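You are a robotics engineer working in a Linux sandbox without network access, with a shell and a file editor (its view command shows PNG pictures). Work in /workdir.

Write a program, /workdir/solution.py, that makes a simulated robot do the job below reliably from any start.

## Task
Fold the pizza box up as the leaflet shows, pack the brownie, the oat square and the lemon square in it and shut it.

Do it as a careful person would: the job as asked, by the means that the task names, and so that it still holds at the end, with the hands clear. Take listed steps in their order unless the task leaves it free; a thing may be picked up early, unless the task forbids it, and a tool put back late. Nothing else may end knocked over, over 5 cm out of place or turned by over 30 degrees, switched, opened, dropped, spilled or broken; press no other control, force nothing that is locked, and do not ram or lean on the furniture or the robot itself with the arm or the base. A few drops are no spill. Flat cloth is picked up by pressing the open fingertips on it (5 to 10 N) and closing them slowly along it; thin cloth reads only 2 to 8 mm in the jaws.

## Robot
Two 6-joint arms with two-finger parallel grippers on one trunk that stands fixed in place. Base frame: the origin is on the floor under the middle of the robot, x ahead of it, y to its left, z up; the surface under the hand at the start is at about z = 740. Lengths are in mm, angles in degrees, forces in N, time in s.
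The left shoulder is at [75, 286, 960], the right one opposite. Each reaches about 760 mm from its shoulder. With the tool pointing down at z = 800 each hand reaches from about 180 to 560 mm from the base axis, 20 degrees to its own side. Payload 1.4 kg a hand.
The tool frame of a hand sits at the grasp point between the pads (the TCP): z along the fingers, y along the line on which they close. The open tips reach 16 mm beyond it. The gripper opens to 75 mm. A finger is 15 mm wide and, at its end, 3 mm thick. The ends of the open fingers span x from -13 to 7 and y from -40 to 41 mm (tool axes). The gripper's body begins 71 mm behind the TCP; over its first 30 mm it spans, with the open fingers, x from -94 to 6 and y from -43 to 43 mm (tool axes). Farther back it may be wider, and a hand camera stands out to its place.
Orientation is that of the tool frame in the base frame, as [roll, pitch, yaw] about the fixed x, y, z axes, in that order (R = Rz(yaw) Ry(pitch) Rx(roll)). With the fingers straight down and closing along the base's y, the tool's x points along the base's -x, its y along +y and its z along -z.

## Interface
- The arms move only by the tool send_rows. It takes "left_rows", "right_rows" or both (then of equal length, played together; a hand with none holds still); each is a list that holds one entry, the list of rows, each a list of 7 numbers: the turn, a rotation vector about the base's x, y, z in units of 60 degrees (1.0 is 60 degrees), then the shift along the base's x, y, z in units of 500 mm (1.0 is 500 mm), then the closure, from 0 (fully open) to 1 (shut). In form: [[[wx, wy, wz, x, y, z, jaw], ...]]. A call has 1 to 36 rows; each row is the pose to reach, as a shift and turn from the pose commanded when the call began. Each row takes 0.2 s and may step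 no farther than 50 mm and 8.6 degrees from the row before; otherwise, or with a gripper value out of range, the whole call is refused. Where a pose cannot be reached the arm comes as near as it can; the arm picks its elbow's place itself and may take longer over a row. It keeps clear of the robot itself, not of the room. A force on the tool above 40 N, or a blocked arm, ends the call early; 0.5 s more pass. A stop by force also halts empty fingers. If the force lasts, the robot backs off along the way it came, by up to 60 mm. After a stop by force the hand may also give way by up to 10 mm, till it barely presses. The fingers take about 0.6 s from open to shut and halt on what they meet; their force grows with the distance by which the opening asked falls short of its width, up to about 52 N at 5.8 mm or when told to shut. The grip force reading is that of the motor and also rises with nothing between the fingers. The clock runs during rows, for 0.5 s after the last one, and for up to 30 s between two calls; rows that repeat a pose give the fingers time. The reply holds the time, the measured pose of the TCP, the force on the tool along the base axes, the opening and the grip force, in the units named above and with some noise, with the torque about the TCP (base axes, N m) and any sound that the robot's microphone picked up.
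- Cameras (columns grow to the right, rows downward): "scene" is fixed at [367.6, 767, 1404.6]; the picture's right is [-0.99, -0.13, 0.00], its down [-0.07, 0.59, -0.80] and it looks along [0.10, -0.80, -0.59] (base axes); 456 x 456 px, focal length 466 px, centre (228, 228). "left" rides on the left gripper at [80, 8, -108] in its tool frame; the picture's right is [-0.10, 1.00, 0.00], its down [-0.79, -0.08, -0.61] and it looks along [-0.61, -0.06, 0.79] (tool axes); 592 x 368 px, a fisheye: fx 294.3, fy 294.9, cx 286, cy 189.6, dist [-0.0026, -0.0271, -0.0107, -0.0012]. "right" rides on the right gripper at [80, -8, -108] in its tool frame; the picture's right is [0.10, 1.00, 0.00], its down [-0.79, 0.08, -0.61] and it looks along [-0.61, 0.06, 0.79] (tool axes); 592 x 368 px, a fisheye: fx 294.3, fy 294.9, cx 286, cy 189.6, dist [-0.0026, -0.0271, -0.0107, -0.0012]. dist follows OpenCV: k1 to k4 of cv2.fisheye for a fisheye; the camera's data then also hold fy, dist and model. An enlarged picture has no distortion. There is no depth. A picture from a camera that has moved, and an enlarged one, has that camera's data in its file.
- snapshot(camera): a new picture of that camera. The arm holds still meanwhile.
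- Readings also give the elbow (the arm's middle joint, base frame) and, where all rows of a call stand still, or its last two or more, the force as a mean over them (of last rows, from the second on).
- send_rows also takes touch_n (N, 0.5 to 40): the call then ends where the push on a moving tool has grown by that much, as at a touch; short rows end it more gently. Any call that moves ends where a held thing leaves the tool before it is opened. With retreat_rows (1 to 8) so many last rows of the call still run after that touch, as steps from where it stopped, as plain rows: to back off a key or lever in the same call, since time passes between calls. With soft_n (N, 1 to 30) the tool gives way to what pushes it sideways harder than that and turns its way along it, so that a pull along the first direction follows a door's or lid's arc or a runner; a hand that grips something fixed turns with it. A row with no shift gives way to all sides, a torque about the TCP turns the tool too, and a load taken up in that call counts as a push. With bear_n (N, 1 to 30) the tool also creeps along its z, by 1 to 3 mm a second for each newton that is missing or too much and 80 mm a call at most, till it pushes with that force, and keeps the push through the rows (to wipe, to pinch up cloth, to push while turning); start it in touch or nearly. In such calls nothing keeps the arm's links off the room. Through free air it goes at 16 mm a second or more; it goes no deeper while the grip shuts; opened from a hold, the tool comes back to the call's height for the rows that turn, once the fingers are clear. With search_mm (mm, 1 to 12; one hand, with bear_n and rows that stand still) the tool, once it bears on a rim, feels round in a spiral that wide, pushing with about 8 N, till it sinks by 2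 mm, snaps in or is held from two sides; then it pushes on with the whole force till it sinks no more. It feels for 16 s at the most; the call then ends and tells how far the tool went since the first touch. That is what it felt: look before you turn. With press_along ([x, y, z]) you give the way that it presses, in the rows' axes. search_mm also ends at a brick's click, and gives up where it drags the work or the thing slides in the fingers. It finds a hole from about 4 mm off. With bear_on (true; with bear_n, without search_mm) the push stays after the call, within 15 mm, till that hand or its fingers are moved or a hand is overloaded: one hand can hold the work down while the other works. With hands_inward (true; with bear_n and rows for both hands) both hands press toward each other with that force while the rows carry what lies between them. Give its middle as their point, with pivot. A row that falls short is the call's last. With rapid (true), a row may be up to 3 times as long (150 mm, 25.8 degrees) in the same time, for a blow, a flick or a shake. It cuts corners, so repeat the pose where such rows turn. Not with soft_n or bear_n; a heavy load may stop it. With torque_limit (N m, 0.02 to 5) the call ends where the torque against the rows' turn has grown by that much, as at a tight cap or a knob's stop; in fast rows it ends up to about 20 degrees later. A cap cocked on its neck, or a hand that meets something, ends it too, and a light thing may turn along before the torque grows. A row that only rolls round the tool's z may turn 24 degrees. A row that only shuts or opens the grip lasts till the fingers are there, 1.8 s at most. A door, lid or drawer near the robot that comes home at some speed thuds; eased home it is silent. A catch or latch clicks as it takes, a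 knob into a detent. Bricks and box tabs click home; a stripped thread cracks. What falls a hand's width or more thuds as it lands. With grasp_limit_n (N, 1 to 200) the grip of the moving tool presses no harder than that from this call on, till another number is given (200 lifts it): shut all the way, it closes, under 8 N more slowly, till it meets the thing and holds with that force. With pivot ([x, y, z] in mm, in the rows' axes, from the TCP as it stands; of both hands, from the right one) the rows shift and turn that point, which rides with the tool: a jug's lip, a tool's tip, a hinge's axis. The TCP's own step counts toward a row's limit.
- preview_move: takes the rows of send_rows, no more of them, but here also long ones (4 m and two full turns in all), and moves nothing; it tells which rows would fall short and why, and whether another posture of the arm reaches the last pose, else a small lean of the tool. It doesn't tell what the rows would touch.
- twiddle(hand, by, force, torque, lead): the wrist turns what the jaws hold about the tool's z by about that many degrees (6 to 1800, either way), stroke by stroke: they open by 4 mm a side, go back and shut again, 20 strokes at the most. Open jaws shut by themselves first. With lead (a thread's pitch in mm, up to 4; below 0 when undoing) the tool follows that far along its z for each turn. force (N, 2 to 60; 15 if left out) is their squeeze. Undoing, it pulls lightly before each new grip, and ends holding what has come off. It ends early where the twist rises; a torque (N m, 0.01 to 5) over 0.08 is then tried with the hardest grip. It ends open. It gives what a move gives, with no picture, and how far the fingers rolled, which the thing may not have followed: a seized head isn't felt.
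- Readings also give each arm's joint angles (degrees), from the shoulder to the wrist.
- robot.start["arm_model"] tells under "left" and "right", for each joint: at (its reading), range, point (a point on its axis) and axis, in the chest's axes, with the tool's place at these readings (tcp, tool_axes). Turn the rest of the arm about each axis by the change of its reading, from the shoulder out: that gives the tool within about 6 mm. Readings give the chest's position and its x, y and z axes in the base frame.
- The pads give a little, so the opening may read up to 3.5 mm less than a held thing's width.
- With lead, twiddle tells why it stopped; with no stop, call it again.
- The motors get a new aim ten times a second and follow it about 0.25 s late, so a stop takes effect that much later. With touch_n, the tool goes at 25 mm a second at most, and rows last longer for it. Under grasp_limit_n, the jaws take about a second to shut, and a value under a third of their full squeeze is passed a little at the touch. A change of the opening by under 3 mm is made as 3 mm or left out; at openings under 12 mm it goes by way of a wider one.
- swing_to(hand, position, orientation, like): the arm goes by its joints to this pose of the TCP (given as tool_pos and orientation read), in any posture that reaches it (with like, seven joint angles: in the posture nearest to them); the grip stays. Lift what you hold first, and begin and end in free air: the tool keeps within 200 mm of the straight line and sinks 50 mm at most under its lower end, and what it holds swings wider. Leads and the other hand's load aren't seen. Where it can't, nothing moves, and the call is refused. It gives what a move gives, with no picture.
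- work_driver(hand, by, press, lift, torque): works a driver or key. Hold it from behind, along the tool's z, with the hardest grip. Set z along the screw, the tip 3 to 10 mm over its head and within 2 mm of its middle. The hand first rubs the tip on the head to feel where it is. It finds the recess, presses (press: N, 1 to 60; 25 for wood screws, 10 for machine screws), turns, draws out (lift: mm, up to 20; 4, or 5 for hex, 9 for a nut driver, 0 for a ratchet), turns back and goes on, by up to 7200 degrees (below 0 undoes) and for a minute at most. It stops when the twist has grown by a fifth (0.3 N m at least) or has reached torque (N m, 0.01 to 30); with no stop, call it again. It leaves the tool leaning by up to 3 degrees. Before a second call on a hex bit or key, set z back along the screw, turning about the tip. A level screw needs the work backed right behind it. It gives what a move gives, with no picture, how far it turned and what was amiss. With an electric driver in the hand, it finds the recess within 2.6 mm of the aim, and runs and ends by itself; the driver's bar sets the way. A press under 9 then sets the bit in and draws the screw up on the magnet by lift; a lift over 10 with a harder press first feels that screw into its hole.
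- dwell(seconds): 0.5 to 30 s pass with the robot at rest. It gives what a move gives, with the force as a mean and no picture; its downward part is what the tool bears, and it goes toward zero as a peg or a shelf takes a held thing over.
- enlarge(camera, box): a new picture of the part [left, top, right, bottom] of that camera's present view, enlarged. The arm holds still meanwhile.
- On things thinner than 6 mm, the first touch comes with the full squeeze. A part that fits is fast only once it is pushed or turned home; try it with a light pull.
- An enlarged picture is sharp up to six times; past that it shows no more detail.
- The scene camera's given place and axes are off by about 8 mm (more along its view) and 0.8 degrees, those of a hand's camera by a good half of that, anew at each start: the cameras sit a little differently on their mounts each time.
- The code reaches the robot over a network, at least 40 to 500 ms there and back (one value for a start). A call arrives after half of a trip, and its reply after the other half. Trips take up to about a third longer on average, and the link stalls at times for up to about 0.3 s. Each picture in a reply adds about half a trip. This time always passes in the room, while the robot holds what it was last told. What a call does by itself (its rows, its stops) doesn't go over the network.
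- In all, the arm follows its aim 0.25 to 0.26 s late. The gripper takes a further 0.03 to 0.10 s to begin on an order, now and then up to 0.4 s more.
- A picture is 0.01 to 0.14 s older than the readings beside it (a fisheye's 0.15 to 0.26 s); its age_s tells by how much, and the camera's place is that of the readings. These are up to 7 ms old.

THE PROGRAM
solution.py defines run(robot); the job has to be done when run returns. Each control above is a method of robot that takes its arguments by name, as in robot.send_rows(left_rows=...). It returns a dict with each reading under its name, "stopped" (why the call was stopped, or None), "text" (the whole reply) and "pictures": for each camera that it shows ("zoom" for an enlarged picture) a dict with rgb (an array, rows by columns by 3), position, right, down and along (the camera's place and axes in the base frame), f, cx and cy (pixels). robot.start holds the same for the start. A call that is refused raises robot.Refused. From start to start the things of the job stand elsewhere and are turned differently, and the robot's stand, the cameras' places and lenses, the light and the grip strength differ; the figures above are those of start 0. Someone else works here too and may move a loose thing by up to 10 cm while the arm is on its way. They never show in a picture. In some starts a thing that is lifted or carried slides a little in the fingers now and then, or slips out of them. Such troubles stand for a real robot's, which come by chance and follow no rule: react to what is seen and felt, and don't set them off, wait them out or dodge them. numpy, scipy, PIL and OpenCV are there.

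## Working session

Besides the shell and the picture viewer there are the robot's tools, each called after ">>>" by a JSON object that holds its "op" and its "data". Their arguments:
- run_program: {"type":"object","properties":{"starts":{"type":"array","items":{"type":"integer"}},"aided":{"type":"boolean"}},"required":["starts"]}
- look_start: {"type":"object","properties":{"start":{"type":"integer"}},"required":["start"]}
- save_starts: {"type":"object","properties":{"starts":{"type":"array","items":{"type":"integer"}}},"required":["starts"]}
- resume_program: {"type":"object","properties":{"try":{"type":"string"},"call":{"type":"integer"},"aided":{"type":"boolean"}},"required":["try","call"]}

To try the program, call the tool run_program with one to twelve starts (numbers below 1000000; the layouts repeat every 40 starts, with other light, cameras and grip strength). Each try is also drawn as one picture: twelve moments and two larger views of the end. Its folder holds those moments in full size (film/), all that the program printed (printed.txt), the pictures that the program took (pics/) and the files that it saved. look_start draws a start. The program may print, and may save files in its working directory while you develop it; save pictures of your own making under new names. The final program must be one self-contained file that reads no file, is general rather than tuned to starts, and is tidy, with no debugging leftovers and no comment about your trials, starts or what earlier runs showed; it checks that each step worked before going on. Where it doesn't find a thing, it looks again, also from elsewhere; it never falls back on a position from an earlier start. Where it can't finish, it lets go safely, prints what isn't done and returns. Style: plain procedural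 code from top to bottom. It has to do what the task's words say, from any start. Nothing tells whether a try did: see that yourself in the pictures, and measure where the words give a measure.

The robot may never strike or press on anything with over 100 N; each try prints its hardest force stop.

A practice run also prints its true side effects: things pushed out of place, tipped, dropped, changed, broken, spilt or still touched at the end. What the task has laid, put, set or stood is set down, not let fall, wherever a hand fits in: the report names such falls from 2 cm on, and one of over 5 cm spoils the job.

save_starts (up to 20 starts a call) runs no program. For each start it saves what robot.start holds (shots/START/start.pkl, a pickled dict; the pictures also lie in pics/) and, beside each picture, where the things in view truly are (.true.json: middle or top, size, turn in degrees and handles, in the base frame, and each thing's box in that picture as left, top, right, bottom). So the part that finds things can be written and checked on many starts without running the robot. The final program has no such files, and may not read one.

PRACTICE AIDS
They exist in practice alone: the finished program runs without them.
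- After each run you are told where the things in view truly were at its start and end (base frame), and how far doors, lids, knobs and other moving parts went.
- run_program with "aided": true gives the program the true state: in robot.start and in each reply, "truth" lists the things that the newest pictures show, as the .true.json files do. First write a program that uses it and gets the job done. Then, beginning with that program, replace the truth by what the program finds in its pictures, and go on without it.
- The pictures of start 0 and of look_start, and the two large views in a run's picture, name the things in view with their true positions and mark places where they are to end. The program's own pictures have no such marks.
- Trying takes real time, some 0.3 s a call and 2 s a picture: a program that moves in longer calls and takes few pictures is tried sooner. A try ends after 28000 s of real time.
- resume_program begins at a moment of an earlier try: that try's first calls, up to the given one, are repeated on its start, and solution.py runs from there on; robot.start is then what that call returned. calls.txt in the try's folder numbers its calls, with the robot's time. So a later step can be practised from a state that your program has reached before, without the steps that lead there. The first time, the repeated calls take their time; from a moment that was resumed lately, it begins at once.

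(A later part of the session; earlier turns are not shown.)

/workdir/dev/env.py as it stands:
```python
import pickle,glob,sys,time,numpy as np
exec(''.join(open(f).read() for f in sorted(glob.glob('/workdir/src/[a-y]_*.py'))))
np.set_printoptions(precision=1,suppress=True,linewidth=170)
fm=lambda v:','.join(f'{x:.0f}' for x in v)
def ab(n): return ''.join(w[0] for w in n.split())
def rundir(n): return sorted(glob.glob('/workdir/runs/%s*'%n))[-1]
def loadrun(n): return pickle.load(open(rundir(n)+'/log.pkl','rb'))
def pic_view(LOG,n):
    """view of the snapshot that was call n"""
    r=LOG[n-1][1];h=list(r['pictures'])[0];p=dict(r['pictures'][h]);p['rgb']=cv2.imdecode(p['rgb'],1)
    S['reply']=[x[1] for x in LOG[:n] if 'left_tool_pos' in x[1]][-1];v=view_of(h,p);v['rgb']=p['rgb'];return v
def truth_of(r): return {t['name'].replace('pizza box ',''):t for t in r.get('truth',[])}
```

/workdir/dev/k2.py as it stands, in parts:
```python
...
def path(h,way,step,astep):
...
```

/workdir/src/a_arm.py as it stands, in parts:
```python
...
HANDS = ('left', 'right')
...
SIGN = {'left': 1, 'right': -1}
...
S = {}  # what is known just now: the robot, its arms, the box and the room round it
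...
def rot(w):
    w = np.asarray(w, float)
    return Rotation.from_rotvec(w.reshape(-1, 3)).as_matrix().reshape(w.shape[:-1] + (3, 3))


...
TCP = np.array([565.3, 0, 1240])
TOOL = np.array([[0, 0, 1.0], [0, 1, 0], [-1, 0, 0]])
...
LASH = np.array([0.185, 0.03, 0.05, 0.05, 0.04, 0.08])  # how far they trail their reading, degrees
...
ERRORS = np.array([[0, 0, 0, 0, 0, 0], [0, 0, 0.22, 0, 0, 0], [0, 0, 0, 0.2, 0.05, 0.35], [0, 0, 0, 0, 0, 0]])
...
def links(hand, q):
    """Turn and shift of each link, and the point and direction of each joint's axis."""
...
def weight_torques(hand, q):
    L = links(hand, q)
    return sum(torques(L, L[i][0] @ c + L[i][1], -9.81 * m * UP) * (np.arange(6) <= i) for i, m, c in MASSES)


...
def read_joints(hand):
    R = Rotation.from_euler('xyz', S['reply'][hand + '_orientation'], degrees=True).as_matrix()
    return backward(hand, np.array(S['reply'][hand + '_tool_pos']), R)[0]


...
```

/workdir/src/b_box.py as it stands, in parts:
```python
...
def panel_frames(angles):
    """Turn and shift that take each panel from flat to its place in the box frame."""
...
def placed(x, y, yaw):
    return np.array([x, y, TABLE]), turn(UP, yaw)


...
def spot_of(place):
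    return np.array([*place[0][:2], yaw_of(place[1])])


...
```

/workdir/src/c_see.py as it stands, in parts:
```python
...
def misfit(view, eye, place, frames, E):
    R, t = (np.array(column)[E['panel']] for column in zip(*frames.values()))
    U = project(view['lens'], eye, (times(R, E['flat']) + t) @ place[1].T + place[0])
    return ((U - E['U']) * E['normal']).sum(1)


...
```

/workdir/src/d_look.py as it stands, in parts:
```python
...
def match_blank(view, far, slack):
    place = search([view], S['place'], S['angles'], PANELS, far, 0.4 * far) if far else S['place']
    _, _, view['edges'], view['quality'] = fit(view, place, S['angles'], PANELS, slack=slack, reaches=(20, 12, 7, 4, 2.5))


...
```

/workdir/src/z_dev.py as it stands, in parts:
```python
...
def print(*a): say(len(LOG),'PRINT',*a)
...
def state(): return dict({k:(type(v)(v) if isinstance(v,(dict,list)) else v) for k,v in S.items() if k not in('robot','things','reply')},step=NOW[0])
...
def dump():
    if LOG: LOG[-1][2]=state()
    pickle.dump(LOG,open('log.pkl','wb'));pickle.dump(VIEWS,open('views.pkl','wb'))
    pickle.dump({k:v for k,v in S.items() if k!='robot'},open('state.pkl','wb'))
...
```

```bash
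cd /workdir; cat > tmp/t_g2.py <<'E'
exec(open('/workdir/dev/env.py').read())
import os
D={}
for run in sys.argv[1:]:
    LOG=loadrun(run);views=[];fin=pickle.load(open(rundir(run)+'/state.pkl','rb'))
    for n in range(1,48):
        if LOG[n-1][0]=='snapshot':
            S.clear();S.update(LOG[n-2][2]);S['errors']=fin['errors'];v=pic_view(LOG,n);views.append(v);T=truth_of(LOG[n-1][1])
    S['place']=[x[2] for x in LOG if x[2] and x[2]['step']==1][0]['place']
    for v in views: match_blank(v,0,5)
    D[run]=([{k:v[k] for k in('hand','lens','mount','q','lag','edges')} for v in views],np.array([*T['pizza box']['centre'][:2],T['pizza box']['yaw']]),spot_of(S['place']))
old=pickle.load(open('/workdir/tmp/cal2.pkl','rb')) if os.path.exists('/workdir/tmp/cal2.pkl') else {}
old.update(D);pickle.dump(old,open('/workdir/tmp/cal2.pkl','wb'))
E
python3 tmp/t_g2.py 058_start0 058_start9 058_start27 058_start34
cat > tmp/t_g3.py <<'E'
exec(open('/workdir/dev/env.py').read())
D=pickle.load(open('/workdir/tmp/cal2.pkl','rb'));frames=panel_frames({})
G=dict(off=[.7,.7,.7,2,2,2],cam=[3,3,4,.35,.35,.35],bend=[0,.0,.03,0,.3,0],play=[0,0,0,.2,0,.3],
 base=[3,3,3],tilt=[.5,.5],lens=[1,1,2,2],gear=[1]*6,bend2=[0,.1,0,.5,0,1],lash=[.2]*6,play2=[0,.3,.3,0,.3,0],link=[2,2,2,2],quad=[1]*6)
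def cam(v,P):
    h=v['hand'];q=v['q'];tau=v['tau'];g=lambda k:P.get(k,np.zeros(len(G[k])))
    dq=g('off')+(ERRORS[1]+g('bend')+g('bend2'))*tau+(ERRORS[2]+g('play')+g('play2'))*np.tanh(tau/.05)-(LASH+g('lash'))*np.tanh(v['lag']/.0026)+g('gear')*(q-v['mean'])+g('quad')*(q-v['mean'])**2
    L=links(h,q+np.radians(dq));R,t=L[5][:2];p,R=R@TCP+t,R@TOOL
    k=g('link');p=p+L[1][0]@[0,0,k[0]]+L[2][0]@[k[1],0,k[2]]+L[3][0]@[k[3],0,0]
    c,C=v['mount'];p,R=p+R@(c+g('cam')[:3]),R@rot(np.radians(g('cam')[3:]))@C
    T=rot(np.radians([*g('tilt'),0]));o=np.array([60,300*SIGN[h],900]);l=dict(v['lens']);e=g('lens')
    l['f']*=1+e[0]/100;l['fy']*=1+e[0]/100+e[1]/500;l['cx']+=e[2];l['cy']+=e[3]
    return dict(lens=l),(o+T@(p-o)+g('base'),T@R)
def solve(views,spot,groups):
    sp=np.concatenate([G[k] for k in groups]);free=sp>0
    def par(x):
        f=np.zeros(len(sp));f[free]=x*sp[free];return dict(zip(groups,np.split(f,np.cumsum([len(G[k]) for k in groups])[:-1])))
    def res(x,raw=False):
        P=par(x);d=[misfit(*cam(v,P),placed(*spot),frames,v['edges']) for v in views]
        if raw: return np.sqrt(np.mean([np.mean(v*v) for v in d]))
        return np.concatenate([x]+[v*np.sqrt(16/len(v)) for v in d])
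    r=least_squares(res,np.zeros(free.sum()),max_nfev=6);return par(r.x),res(r.x,1),2*r.cost
if __name__=='__main__':
  base=['off','cam','bend','play']
  for extra in [[]]+[k.split('+') for k in sys.argv[1:]]:
    o=[]
    for run,(views,spot,_) in D.items():
        for h in HANDS:
            V=[v for v in views if v['hand']==h];m=np.mean([v['q'] for v in V],0)
            for v in V: v['tau']=weight_torques(h,v['q']);v['mean']=m;v['edges']={k:x[::2] if len(x)>120 else x for k,x in v['edges'].items()}
            P,rms,cost=solve(V,spot,base+extra);o.append((rms,cost,P))
    print(extra,' '.join(f'{a:.1f}/{b:.0f}' for a,b,_ in o))
    if len(extra)<2: print('    ',' | '.join(','.join(f'{x:.1f}' for x in P[(extra or ['off'])[0]]) for _,_,P in o))
E
python3 tmp/t_g3.py base tilt lens gear bend2 lash play2 link quad
```

```text
[] 3.0/1635 1.0/181 5.0/4535 1.5/450 1.6/466 1.5/415 1.2/263 1.3/302
     -0.5,0.1,-1.5,3.6,0.1,-3.6 | -0.3,-0.4,0.6,-1.7,-0.2,3.7 | -0.8,0.2,-2.5,7.2,0.2,1.5 | 0.8,0.3,-0.8,-3.0,1.0,-0.2 | 0.0,-0.3,1.1,-3.9,-1.5,-1.3 | -0.0,1.0,-1.2,1.6,1.6,-4.7 | -0.3,-0.2,-0.1,-0.0,0.3,-0.9 | -1.4,0.0,0.1,-0.0,-2.1,-2.3
['base'] 1.1/288 0.9/165 1.5/488 0.9/184 0.8/140 0.7/107 0.9/170 1.1/234
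     16.9,-0.1,0.6 | -0.1,-2.2,2.6 | 23.8,3.6,-1.7 | -13.9,4.5,-0.6 | -7.3,3.1,4.9 | 6.9,6.3,3.8 | 4.2,4.3,2.0 | 5.9,-0.8,-0.2
['tilt'] 2.6/1259 0.6/85 4.7/4231 1.2/293 1.5/445 1.4/366 0.8/130 0.7/107
     -0.5,-2.2 | -0.0,-1.5 | -0.1,-2.2 | -0.7,-1.5 | -0.5,-0.3 | -0.2,-0.7 | 0.2,-1.3 | -0.4,-1.3
['lens'] 2.9/1611 0.9/169 4.9/4488 1.5/434 1.5/453 1.4/393 1.1/246 1.2/286
     0.9,-1.5,2.7,0.6 | -0.7,-0.2,2.0,-2.2 | 0.9,-3.2,1.8,0.6 | -0.6,0.6,3.4,-1.8 | -0.9,0.4,0.9,-1.8 | -0.8,-0.3,-4.2,-0.1 | -1.0,0.7,-0.7,-0.8 | -0.3,2.1,0.2,-1.8
['gear'] 2.0/781 0.8/118 3.4/2201 1.3/299 0.9/186 0.9/194 0.9/169 1.1/243
     -1.6,-1.0,0.2,-0.2,0.6,0.3 | -0.2,0.3,-0.3,-0.5,-0.4,-0.0 | -3.0,-2.6,-0.8,-1.2,-0.5,-0.3 | -0.3,-0.1,-0.4,-0.1,0.1,0.4 | 0.2,0.4,-0.6,-0.2,0.2,-0.0 | -0.8,-0.1,0.3,-0.3,-0.3,0.1 | -0.6,0.3,-0.1,-0.6,-0.0,-0.0 | -0.3,0.6,0.6,0.2,0.0,0.1
['bend2'] 2.6/1300 0.8/146 4.4/3589 1.4/385 1.1/228 1.3/320 1.1/254 1.3/297
     0.0,-0.1,0.0,0.8,0.0,-0.3 | 0.0,0.1,0.0,0.4,0.0,-0.2 | 0.0,-0.2,0.0,1.0,0.0,-0.3 | 0.0,0.0,0.0,-0.3,0.0,-0.7 | 0.0,0.2,0.0,-0.2,0.0,-0.1 | 0.0,-0.0,0.0,0.8,0.0,-0.0 | 0.0,0.0,0.0,0.3,0.0,-0.1 | 0.0,-0.0,0.0,0.2,0.0,-0.1
['lash'] 2.5/1194 0.9/158 3.9/3037 1.4/374 1.3/327 1.3/318 1.0/184 1.1/243
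     -0.2,0.1,-0.3,-0.0,-0.4,-0.0 | 0.0,-0.1,-0.2,-0.1,-0.0,0.0 | 0.2,0.8,0.1,-0.2,0.4,-0.5 | 0.0,-0.2,0.0,0.0,0.3,-0.2 | -0.0,-0.4,-0.1,-0.1,-0.1,-0.1 | 0.0,0.0,-0.2,-0.0,0.1,-0.3 | 0.0,0.1,-0.0,-0.1,-0.2,0.0 | 0.1,0.2,0.2,0.1,0.2,-0.3
['play2'] 2.7/1430 1.0/180 4.7/4205 1.5/444 1.6/466 1.5/414 1.0/219 1.3/296
     0.0,-0.0,-0.2,0.0,-0.9,0.0 | 0.0,-0.1,0.1,0.0,0.1,0.0 | 0.0,0.0,-0.4,0.0,0.8,0.0 | 0.0,0.0,-0.1,0.0,0.1,0.0 | 0.0,-0.0,0.2,0.0,-0.0,0.0 | 0.0,0.2,-0.2,0.0,-0.0,0.0 | 0.0,-0.0,-0.0,0.0,-0.4,0.0 | 0.0,0.0,0.0,0.0,-0.2,0.0
['link'] 2.5/1163 0.8/127 3.9/2893 1.2/303 0.8/153 1.0/225 1.0/210 1.2/278
     1.6,6.5,4.4,-8.1 | -3.7,-1.8,-0.1,-4.7 | 6.0,9.0,7.1,-11.3 | -3.8,-3.0,-0.6,-0.2 | -5.0,-5.0,-2.6,0.6 | 2.2,3.2,3.4,-4.5 | -3.7,0.3,0.2,-7.4 | -1.6,1.5,0.3,-3.0
['quad'] 2.4/1153 0.9/143 3.5/2343 1.5/401 1.4/364 1.1/241 1.0/191 1.1/254
     1.6,-0.8,-0.7,2.4,0.7,0.0 | 0.2,0.2,0.4,-0.5,0.3,-0.1 | -1.6,5.1,-2.3,4.7,0.8,-0.2 | 0.1,0.6,0.4,-0.6,0.1,0.2 | 0.6,-0.0,0.7,-1.8,0.6,0.1 | 1.3,-1.8,0.7,0.4,0.8,0.0 | -0.1,-1.3,0.4,0.1,0.6,0.1 | 1.1,0.2,0.2,-0.2,0.9,-0.0
```

```bash
cd /workdir; python3 - <<'E'
exec(open('/workdir/dev/env.py').read())
for s in (0,9,27,34):
    st=pickle.load(open(f'/workdir/shots/{s}/start.pkl','rb'));S['reply']=st
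    for h in HANDS:
        m=st['arm_model'][h];J=m['joints'] if isinstance(m,dict) and 'joints' in m else m
        print(s,h,[j['point'] for j in J[:2]],[j['axis'] for j in J[:2]],fm(np.degrees(read_joints(h))*10),st[h+'_joint angles'])
E
python3 tmp/t_g3.py base+tilt base+tilt+bend2 base+tilt+lash base+tilt+link base+tilt+lens base+tilt+gear base+bend2 base+link | tail -n +3
```

```text
['base', 'tilt'] 0.8/173 0.5/80 1.4/439 0.5/92 0.7/110 0.5/71 0.6/75 0.4/54
['base', 'tilt', 'bend2'] 0.7/151 0.5/70 1.1/347 0.5/91 0.6/91 0.5/67 0.5/59 0.4/45
['base', 'tilt', 'lash'] 0.7/146 0.5/73 1.3/382 0.4/74 0.6/86 0.5/64 0.5/63 0.4/43
['base', 'tilt', 'link'] 0.6/128 0.5/66 0.8/230 0.5/79 0.6/88 0.5/66 0.5/55 0.4/50
['base', 'tilt', 'lens'] 0.8/170 0.5/77 1.4/439 0.5/91 0.7/107 0.5/70 0.6/70 0.4/53
['base', 'tilt', 'gear'] 0.6/123 0.4/52 0.9/265 0.5/79 0.6/75 0.4/51 0.4/43 0.3/37
['base', 'bend2'] 1.0/254 0.8/138 1.2/376 0.9/181 0.7/108 0.7/103 0.8/142 1.1/223
['base', 'link'] 0.8/202 0.7/123 0.8/257 0.8/158 0.7/97 0.6/95 0.7/115 1.0/210Traceback (most recent call last):
  File "<stdin>", line 6, in <module>
KeyError: slice(None, 2, None)
```

```bash
cd /workdir; python3 - <<'E'
exec(open('/workdir/dev/env.py').read())
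for s in (0,9,27,34):
    st=pickle.load(open(f'/workdir/shots/{s}/start.pkl','rb'));S['reply']=st
    if s==0: print(str(st['arm_model']['left'])[:700])
    for h in HANDS:
        m=st['arm_model'][h];J=[v for v in m.values() if isinstance(v,dict)]
        print(s,h,[j['point'] for j in J[:2]],[j['axis'] for j in J[:1]],np.degrees(read_joints(h)),st[h+'_joint angles'])
E
sed -i 's/if len(extra)<2: print(.*/for k in extra: print("   ",k," | ".join(",".join(f"{x:.1f}" for x in P[k]) for _,_,P in o))/' tmp/t_g3.py; sed -i 's/base=\[3,3,3\],tilt=\[.5,.5\]/base=[15,8,5],tilt=[.7,1.5]/' tmp/t_g3.py;  python3 tmp/t_g3.py base+tilt+off base+tilt+gear | tail -n +2
```

```text
{'at': [42.67, 13.91, 0.0, 87.01, 78.33, 89.71, 42.41], 'range': [[-148.0, 173.0], [-88.0, 118.0], [0.0, 0.0], [2.0, 175.0], [-88.0, 88.0], [2.0, 178.0], [-118.0, 118.0]], 'point': [[60.0, 300.0, -40.9], [74.7, 286.4, 0.0], [74.7, 286.4, 0.0], [121.3, 243.4, 256.3], [306.6, 72.7, 268.8], [336.4, 45.3, 195.3], [307.6, 71.6, 159.5]], 'axis': [[0.0, 0.0, -1.0], [0.6777, 0.7353, 0.0], [0.0, 0.0, 0.0], [0.6777, 0.7353, 0.0], [0.6777, 0.7353, 0.0], [0.7353, -0.6777, 0.0132], [-0.0063, 0.0127, 0.9999]], 'slides': [False, False, False, False, False, False, False], 'tcp': [264.4, 70.1, 28.2], 'tool_axes': [[-1.0, 0.0044, -0.0063], [0.0045, 0.9999, -0.0126], [0.0063, -0.0127, -0.9999]]}
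0 left [] [] [42.7 13.9 87.1 78.3 89.8 42.4] [42.7, 13.9, 0.0, 87.0, 78.3, 89.7, 42.4]
0 right [] [] [11.8  7.6 88.8 83.5 89.5 11.5] [11.7, 7.6, 0.0, 88.9, 83.4, 89.5, 11.5]
9 left [] [] [17.5 15.2 87.9 76.2 89.3 17.3] [17.5, 15.2, 0.0, 87.9, 76.2, 89.3, 17.3]
9 right [] [] [43.2 15.5 81.7 83.4 89.6 42.9] [43.2, 15.5, 0.0, 81.7, 83.4, 89.6, 42.9]
27 left [] [] [40.2  9.2 85.8 84.8 90.5 39.9] [40.1, 9.2, 0.0, 85.8, 84.7, 90.5, 39.9]
27 right [] [] [30.3 14.4 85.5 79.7 89.4 30.3] [30.3, 14.3, 0.0, 85.6, 79.6, 89.5, 30.3]
34 left [] [] [45.2 19.2 88.2 72.1 90.4 44.8] [45.2, 19.2, 0.0, 88.3, 72.1, 90.4, 44.9]
34 right [] [] [ 8.1  3.2 91.3 85.2 89.5  8.1] [8.1, 3.1, 0.0, 91.3, 85.2, 89.6, 8.1]
['base', 'tilt', 'off'] 0.8/141 0.5/70 1.4/375 0.5/65 0.7/99 0.5/60 0.6/68 0.4/44
    base 15.3,-1.5,-3.3 | 0.2,-1.4,-1.9 | 23.6,3.2,-4.1 | -13.8,5.7,-1.2 | -8.5,2.2,2.2 | 7.5,6.1,1.4 | 3.9,2.2,0.3 | 4.7,1.3,-1.0
    tilt -0.2,-1.3 | 0.1,-1.7 | -0.1,-1.1 | -0.3,-1.4 | -0.2,-0.9 | -0.2,-0.6 | 0.1,-1.2 | -0.2,-1.5
    off 0.2,1.6,-1.4,4.0,0.1,-3.2 | 0.1,1.2,0.1,-1.4,-0.4,4.2 | -0.2,1.4,-1.2,6.1,-0.7,1.8 | -0.2,1.1,-1.1,-2.8,0.6,-0.4 | 0.0,0.9,-0.2,-3.1,-1.5,-1.3 | 0.4,1.0,-0.8,2.5,1.5,-4.1 | 0.4,1.0,-0.6,-0.0,0.1,-0.2 | -0.8,1.4,-0.3,0.3,-2.1,-1.6
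['base', 'tilt', 'gear'] 0.6/81 0.4/43 0.9/177 0.5/55 0.6/67 0.4/39 0.4/36 0.3/26
    base 18.2,-3.2,-8.7 | 0.5,-1.0,-4.8 | 28.0,2.8,-7.1 | -12.7,5.9,-3.3 | -7.2,3.8,0.2 | 9.1,6.5,-1.1 | 5.6,0.7,-3.5 | 6.1,2.5,-4.2
    tilt -0.1,-1.2 | 0.2,-1.5 | -0.0,-1.1 | -0.2,-1.3 | -0.1,-0.7 | -0.4,-0.4 | 0.2,-1.0 | -0.4,-1.3
    gear 0.0,0.3,-0.6,-0.9,-0.6,0.1 | -0.1,0.1,-0.3,-0.5,-0.6,-0.0 | 0.1,-0.5,-1.2,-1.2,-0.3,0.1 | -0.1,-0.2,-0.4,-0.4,-0.2,0.1 | -0.2,0.2,-0.3,-0.7,-0.6,0.1 | -0.3,-0.4,-0.6,-0.4,-0.3,0.1 | -0.1,0.6,-0.1,-0.4,-0.3,0.0 | -0.0,0.4,-0.1,-0.2,-0.1,0.0
```

```bash
cd /workdir
cp -r src tmp/src_ctx6; awk '$1>=483 && $1<=499' runs/058_start27/out.txt | cut -c1-120; awk '$1>=311 && $1<=322' runs/058_start27/out.txt | cut -c1-140; python3 - <<'E'
import pickle
L=pickle.load(open('/workdir/runs/058_start27/log.pkl','rb'));r=L[320][1];print({k:v for k,v in r.items() if not k.startswith(('left','right','truth','text','chest'))})
print([ (t['name'],t.get('now')) for t in L[289][1]['truth'] if 'side' in t['name']])
E
```

```text
483 look l q0.68 d-5,-2,-1 lf29/37 | 348,185,-88 
483 planned right score 13 n7 cpu6 t1164 347,173,-90
485 glance l ok before -5,-2,-1 after -3,-1,-0
486   . l -14,-78,32 e-3,-2,-1 F3,1,-3 w8.8 | 342,186,-87 wt89
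487   . l -14,-91,31 e-2,-1,-0 F2,2,-4 w8.8 | 333,184,-87 t20 
489   . r 45,223,78 e1,-2,0 F-1,1,-0 w0.0 | 333,184,-87 t20 
490   . l -14,-78,32 e-2,-2,-3 F2,-0,-7 w8.8 | 345,185,-86 t1 bw28 l11
491   . r 45,188,121 e6,-3,-16 F-1,-1,2 w0.0 | 344,184,-87 t1 bw43
492   . r 45,139,149 e2,-5,-10 F-1,-1,1 w0.0 | 345,184,-87 t1 bw66
493   . r 45,86,159 e1,-6,-7 F-2,-1,-1 w0.0 | 345,184,-87 t1 l9 rbe89
494   . r 45,34,150 e1,-2,-9 F-1,-2,-1 w0.0 | 344,184,-87 t1 l33
495   . r 103,223,78 e2,-5,-12 F1,-0,0 w0.0 | 344,184,-87 l11 rbe86
496   . l -14,-78,102 e0,0,-0 F-1,-0,1 w29.9 | 349,183,-87 bw36 wt87
499 look l q0.71 d-1,-4,-1 bw35/36 l12/11 | 349,183,-87 
499 ===== packing the cakes cpu104
312 glance l ok before -3,-4,-0 after -2,-6,-0
313   . l -35,10,3 e-3,8,1 F0,-2,-24 w0.0 | 381,202,-77 
315 glance r ok before -2,-6,-0 after -2,-7,-0
316   . r 35,-44,51 e-1,-1,-7 F1,-1,-4 w62.4 | 381,202,-77 fw86 iw13 ls90 rfe90 rs90 wt94
317   . r 35,-73,17 e8,2,-4 F-3,0,-6 w8.6 | 380,201,-77 fw90 iw110 lfe90 wt70
318   . r 35,-73,17 e8,2,-4 F-3,0,-6 w9.1 | 380,201,-77 
319   . l -36,10,73 e0,-0,1 F-0,0,1 w0.0 | 380,202,-77 
321   . l -48,-75,52 e-11,3,-6 F-1,-2,-30 w0.0 | 380,201,-77 iw90 wt91
322   . l -48,-75,102 e-2,1,2 F-1,0,-0 w0.0 | 380,201,-77 
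{'stopped': None, 'time': 774.3, 'heard': 'click, click', 'pictures': {}}
[('pizza box inside', None), ('pizza box right side', 87.3), ('pizza box left side', 80.3)]
```

```bash
cd /workdir; wc src/*.py; cat src/a_arm.py
```

```text
  285  1741 11671 src/a_arm.py
  256  1608 11712 src/b_box.py
  253  1796 12694 src/c_see.py
  163   968  8031 src/d_look.py
  410  2904 19508 src/e_fold.py
  301  1760 13206 src/f_pack.py
   47   203  1804 src/g_run.py
  133   497  7249 src/z_dev.py
 1848 11477 85875 total
"""Fold the pizza box as its leaflet shows, pack the three cakes in it and shut it.

Lengths are in mm, forces in N. The box frame has its origin on the table under the middle of the
box's floor, x across the box and y toward the lid.
"""
from itertools import product

import cv2
import numpy as np
from scipy.ndimage import map_coordinates
from scipy.optimize import least_squares
from scipy.spatial import cKDTree
from scipy.spatial.transform import Rotation

HANDS = ('left', 'right')
OTHER = {'left': 'right', 'right': 'left'}
SIGN = {'left': 1, 'right': -1}
TABLE = 740.0
X_AXIS, Y_AXIS, UP = np.eye(3)
DOWN = np.diag([-1.0, 1.0, -1.0])
S = {}  # what is known just now: the robot, its arms, the box and the room round it


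class Setback(Exception):
    """A move or a step did not go as planned."""


class Unfinished(Exception):
    """The job cannot be taken further."""


def sind(a):
    return np.sin(np.radians(a))


def cosd(a):
    return np.cos(np.radians(a))


def norm(v):
    return np.linalg.norm(v, axis=-1)


def rot(w):
    w = np.asarray(w, float)
    return Rotation.from_rotvec(w.reshape(-1, 3)).as_matrix().reshape(w.shape[:-1] + (3, 3))


def turn(axis, degrees):
    return rot(np.radians(np.asarray(degrees, float))[..., None] * axis)


def rotvec(R):
    return Rotation.from_matrix(R.reshape(-1, 3, 3)).as_rotvec().reshape(R.shape[:-1])


def times(R, v):
    return (R @ np.asarray(v, float)[..., None])[..., 0]


def inverse(R):
    return np.swapaxes(R, -1, -2)


# ---------------------------------------------------------------- the arms

Q_ZERO = np.radians([0, 0, 90, 0, 90, 0])
Q_LOW = np.radians([-148, -88, 2, -88, 2, -118])
Q_HIGH = np.radians([173, 118, 175, 88, 178, 118])
JOINTS = np.array([[60, 0, 919.1], [80, 0, 960], [80, 0, 1224], [325, 0, 1284], [399, 0, 1284], [434.3, 0, 1284]])
TCP = np.array([565.3, 0, 1240])
TOOL = np.array([[0, 0, 1.0], [0, 1, 0], [-1, 0, 0]])
TIP = np.array([0, 0, 14.0])  # the fingertips in the tool frame
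MASSES = [(1, 1.24, (80, 0, 1092)), (2, 0.85, (202.5, 0, 1254)), (3, 0.46, (362, 0, 1284)),
          (4, 0.35, (434.3, 0, 1284)), (5, 0.7, (480.3, 0, 1280))]  # link, kg, place
STIFFNESS = np.array([80, 80, 80, 10, 10, 10.0])  # N m per radian
FRICTION = np.radians([0.45, 0.85, 0.55, 0.3, 0.45, 0.45])  # how far the joints trail their command
LASH = np.array([0.185, 0.03, 0.05, 0.05, 0.04, 0.08])  # how far they trail their reading, degrees
# Errors of an arm, as expected and their spread. Rows: the joints' offsets, their bend per N m of weight and their
# play under it (degrees), and the shift and turn of the camera on its mount.
ERRORS = np.array([[0, 0, 0, 0, 0, 0], [0, 0, 0.22, 0, 0, 0], [0, 0, 0, 0.2, 0.05, 0.35], [0, 0, 0, 0, 0, 0]])
ERROR_SPREAD = np.array([[0.7, 0.7, 0.7, 2, 2, 2], [0, 0, 0.03, 0, 0.3, 0], [0, 0, 0, 0.2, 0, 0.3],
                         [3, 3, 4, 0.35, 0.35, 0.35]])


def links(hand, q):
    """Turn and shift of each link, and the point and direction of each joint's axis."""
    s = SIGN[hand]
    axes = np.array([[0, 0, -s], [0, 1, 0], [0, 1, 0], [0, 1, 0], [0, 0, s], [-s, 0, 0]], float)
    turns = rot((q - Q_ZERO)[..., None] * axes)
    R, t, out = np.eye(3), np.array([0, 300.0 * s, 0]) + 0 * q[..., :3], []
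    for i in range(6):
        point = R @ JOINTS[i] + t
        R = R @ turns[..., i, :, :]
        t = point - R @ JOINTS[i]
        out.append((R, t, point, R @ axes[i]))
    return out


def forward(hand, q):
    R, t = links(hand, q)[5][:2]
    return R @ TCP + t, R @ TOOL


def backward(hand, p, R):
    """Joint angles for a tool pose, and their margin to the limits in degrees (below 0: out of reach)."""
    s = SIGN[hand]
    c = p + R @ [-44, 0, -166.3] - [60, 300 * s, 960]
    az = np.arctan2(c[..., 1], c[..., 0])
    ca, sa = np.cos(az)[..., None], np.sin(az)[..., None]
    M = R @ TOOL.T
    m0, m1 = ca * M[..., 0, :] + sa * M[..., 1, :], ca * M[..., 1, :] - sa * M[..., 0, :]
    pitch = (np.arctan2(-M[..., 2, 0], m0[..., 0]) + np.pi / 2) % (2 * np.pi) - np.pi / 2
    r, z = np.hypot(c[..., 0], c[..., 1]) - 20 - 74 * np.cos(pitch), c[..., 2] + 74 * np.sin(pitch)
    d = np.hypot(r, z)
    upper = np.arctan2(r, z) - np.arccos(np.clip((264 ** 2 + d * d - 252.24 ** 2) / (528 * d), -1, 1))
    fore = np.arctan2(r - 264 * np.sin(upper), z - 264 * np.cos(upper)) % (2 * np.pi) - np.radians(76.24)
    q = np.stack([-s * az, upper, fore - upper + np.pi / 2, pitch - fore,
                  np.pi / 2 + s * np.arcsin(np.clip(m1[..., 0], -1, 1)), -s * np.arctan2(-m1[..., 2], m1[..., 1])], -1)
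    return q, np.minimum(np.degrees(np.minimum(q - Q_LOW, Q_HIGH - q)).min(-1), (514 - d) / 2)


def torques(L, point, force):
    """Joint torques (N m) of a force at a point."""
    return np.stack([(np.cross(axis, point - at) * force).sum(-1) for _, _, at, axis in L], -1) / 1000


def weight_torques(hand, q):
    L = links(hand, q)
    return sum(torques(L, L[i][0] @ c + L[i][1], -9.81 * m * UP) * (np.arange(6) <= i) for i, m, c in MASSES)


def misreading(hand, q, lag=0.0, errors=None, load=0.0):
    """True minus read joint angles; `lag` is how far the readings are behind their command."""
    offset, bend, play, _ = S['errors'][hand] if errors is None else errors
    tau = weight_torques(hand, q) + load
    return np.radians(offset + bend * tau + play * np.tanh(tau / 0.05) - LASH * np.tanh(lag / 0.0026))


def read_joints(hand):
    R = Rotation.from_euler('xyz', S['reply'][hand + '_orientation'], degrees=True).as_matrix()
    return backward(hand, np.array(S['reply'][hand + '_tool_pos']), R)[0]


def true_joints(hand):
    q = read_joints(hand)
    lag = S[hand]['sent'] - q
    return q + misreading(hand, q, lag, load=-STIFFNESS * lag * S[hand]['F'].any())


def opening(hand):
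    return S['reply'][hand + '_gripper_width']


def take_over(hand, w):
    """Go on from where the arm is read to be."""
    q = read_joints(hand)
    S[hand] = dict(sent=q, aim=q + misreading(hand, q), lead=np.zeros(6), w=w, F=np.zeros(3), off=np.zeros(3))


# ---------------------------------------------------------------- moving

def pose(p, R, w=None, off=TIP, F=(0, 0, 0), n=0):
    """A waypoint: the tool's point `off` is at p and pushes with F; the jaws are w apart; n rows lead there."""
    return dict(p=np.array(p, float), R=R, w=w, off=np.array(off, float), F=np.array(F, float), n=n)


def shifted(k, by, **changes):
    return dict(k, p=k['p'] + by, **changes)


def sided(s, way):
    """A way as it is (s = 1), or its mirror image across the box for the other hand (s = -1)."""
    M, N = np.diag([s, 1, 1]), np.diag([1, s, 1])
    return [dict(k, p=M @ k['p'], R=M @ k['R'] @ N, off=N @ k['off'], F=M @ k['F']) for k in way]


def leaning(tilt, pitch, spin=180):
    """A tool turned about the upright, then leant toward the box's right and toward its front."""
    return turn(X_AXIS, tilt) @ turn(Y_AXIS, pitch) @ turn(UP, spin) @ DOWN


def on_box(way):
    c, R = S['place']
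    return [dict(k, p=c + R @ k['p'], R=R @ k['R'], F=R @ k['F']) for k in way]


def tool_poses(way):
    return np.array([k['p'] - k['R'] @ k['off'] for k in way]), np.array([k['R'] for k in way])


def send(jobs, **options):
    """Play rows of joint targets and openings, for one hand or both."""
    parts = 0
    for hand, rows in jobs.items():
        Q = np.vstack([S[hand]['sent'], rows[:, :6]])
        p, R = forward(hand, Q)
        parts = np.max([parts + 0 * rows[:, 0], norm(np.diff(p, axis=0)) / 44,
                        np.degrees(norm(rotvec(R[1:] @ inverse(R[:-1])))) / 7.8,
                        np.degrees(abs(np.diff(Q, axis=0))).max(1) / (5.5 if norm(S[hand]['F']) > 6 else 11)], 0)
    steps = np.concatenate([i + np.arange(1, m + 1) / m for i, m in enumerate(parts.astype(int) + 1)])
    fine = {hand: np.array([np.interp(steps, range(len(rows) + 1), np.r_[first, column]) for first, column
                            in zip(S[hand]['sent'], rows.T)] + [rows[np.ceil(steps - 1e-6).astype(int) - 1, 6]]).T
            for hand, rows in jobs.items()}
    for first in range(0, len(steps), 36):
        for hand in jobs:
            chunk = fine[hand][first:first + 36]
            (p0, R0), (p, R) = forward(hand, S[hand]['sent']), forward(hand, chunk[:, :6])
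            table = np.c_[np.degrees(rotvec(R @ R0.T)) / 60, (p - p0) / 500, np.clip(1 - chunk[:, 6] / 75, 0, 1)]
            options[hand + '_rows'] = [table.tolist()]
            S[hand].update(sent=chunk[-1, :6], w=chunk[-1, 6])
        S['reply'] = reply = S['robot'].send_rows(**options)
        if reply['stopped'] or 'out of reach' in reply['text']:
            for hand in jobs:
                take_over(hand, 0 if S[hand]['w'] == 0 else opening(hand))
                S[hand]['adrift'] = True
            raise Setback(reply['stopped'] or 'an arm fell short')


def follow(jobs, wait=0, **options):
    """Take the arms through true joint angles, allowing for misreading and friction."""
    rows = {}
    for hand, (Q, W, push) in jobs.items():
        arm, lead = S[hand], []
        for step in np.diff(np.vstack([arm['aim'], Q]), axis=0):
            arm['lead'] = np.clip(arm['lead'] + 3 * step, -FRICTION, FRICTION)
            lead.append(arm['lead'])
        aims = np.c_[np.clip(Q - misreading(hand, Q) + lead + push, Q_LOW + 0.02, Q_HIGH - 0.02), W]
        rows[hand], arm['aim'] = np.vstack([aims] + [aims[-1]] * wait), Q[-1]
    send(rows, **options)


def overshoot(hand, Q, point, force):
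    """How far the soft joints must be aimed beyond Q to push with that force."""
    push = torques(links(hand, Q), point, force) / STIFFNESS
    return push * np.minimum(1, 86 / (norm(forward(hand, Q + push)[0] - forward(hand, Q)[0]) + 1e-9))[..., None]


def straight(hand, way, step, swing):
    """Joint angles, openings and pushes that lead straight from waypoint to waypoint."""
    arm, rows = S[hand], []
    (p, R), w, F, off = forward(hand, arm['aim']), arm['w'], arm['F'], arm['off']
    for k in way:
        start, v = p + R @ k['off'], rotvec(k['R'] @ R.T)
        far = max(norm(k['p'] - start), norm(k['p'] - k['R'] @ k['off'] - p))
        n = k['n'] or int(max(far / step, np.degrees(norm(v)) / swing, norm(k['F'] - F) / 3.5)) + 1
        w = w if k['w'] is None else k['w']
        for t in np.arange(1, n + 1) / n:
            Rt, c = rot(v * t) @ R, start + (k['p'] - start) * t
            rows.append((c - Rt @ k['off'], Rt, w, c + Rt @ (off - k['off']) * (1 - t), F + (k['F'] - F) * t))
        p, R, F, off = rows[-1][0], rows[-1][1], k['F'], k['off']
    P, R, W, touch, forces = (np.array(column) for column in zip(*rows))
    Q, margin = backward(hand, P, R)
    if margin.min() < -1:
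        raise Setback('a pose is beyond the %s arm' % hand)
    return Q, W, overshoot(hand, Q, touch, forces)


def move_hands(ways, step=30, swing=6.5, **options):
    follow({hand: straight(hand, way, step, swing) for hand, way in ways.items()}, **options)
    for hand, way in ways.items():
        S[hand].update(F=way[-1]['F'], off=way[-1]['off'])


def move(hand, way, **options):
    move_hands({hand: way}, **options)


def work(hand, way, **options):
    move(hand, on_box(way), **options)


def fingertips(hand):
    p, R = forward(hand, true_joints(hand))
    return p + R @ TIP


def pushing(hand):
    """The force with which the tool pushes, from how far the joints stay behind their command."""
    q, trust = read_joints(hand), 1 / np.array([0.4, 1.3, 0.8, 0.1, 0.08, 0.08])
    p, R = forward(hand, q)
    J = torques(links(hand, q), p + R @ S[hand]['off'], np.eye(3)).T
    return np.linalg.lstsq(J * trust[:, None], STIFFNESS * (S[hand]['sent'] - q) * trust, rcond=None)[0]
```

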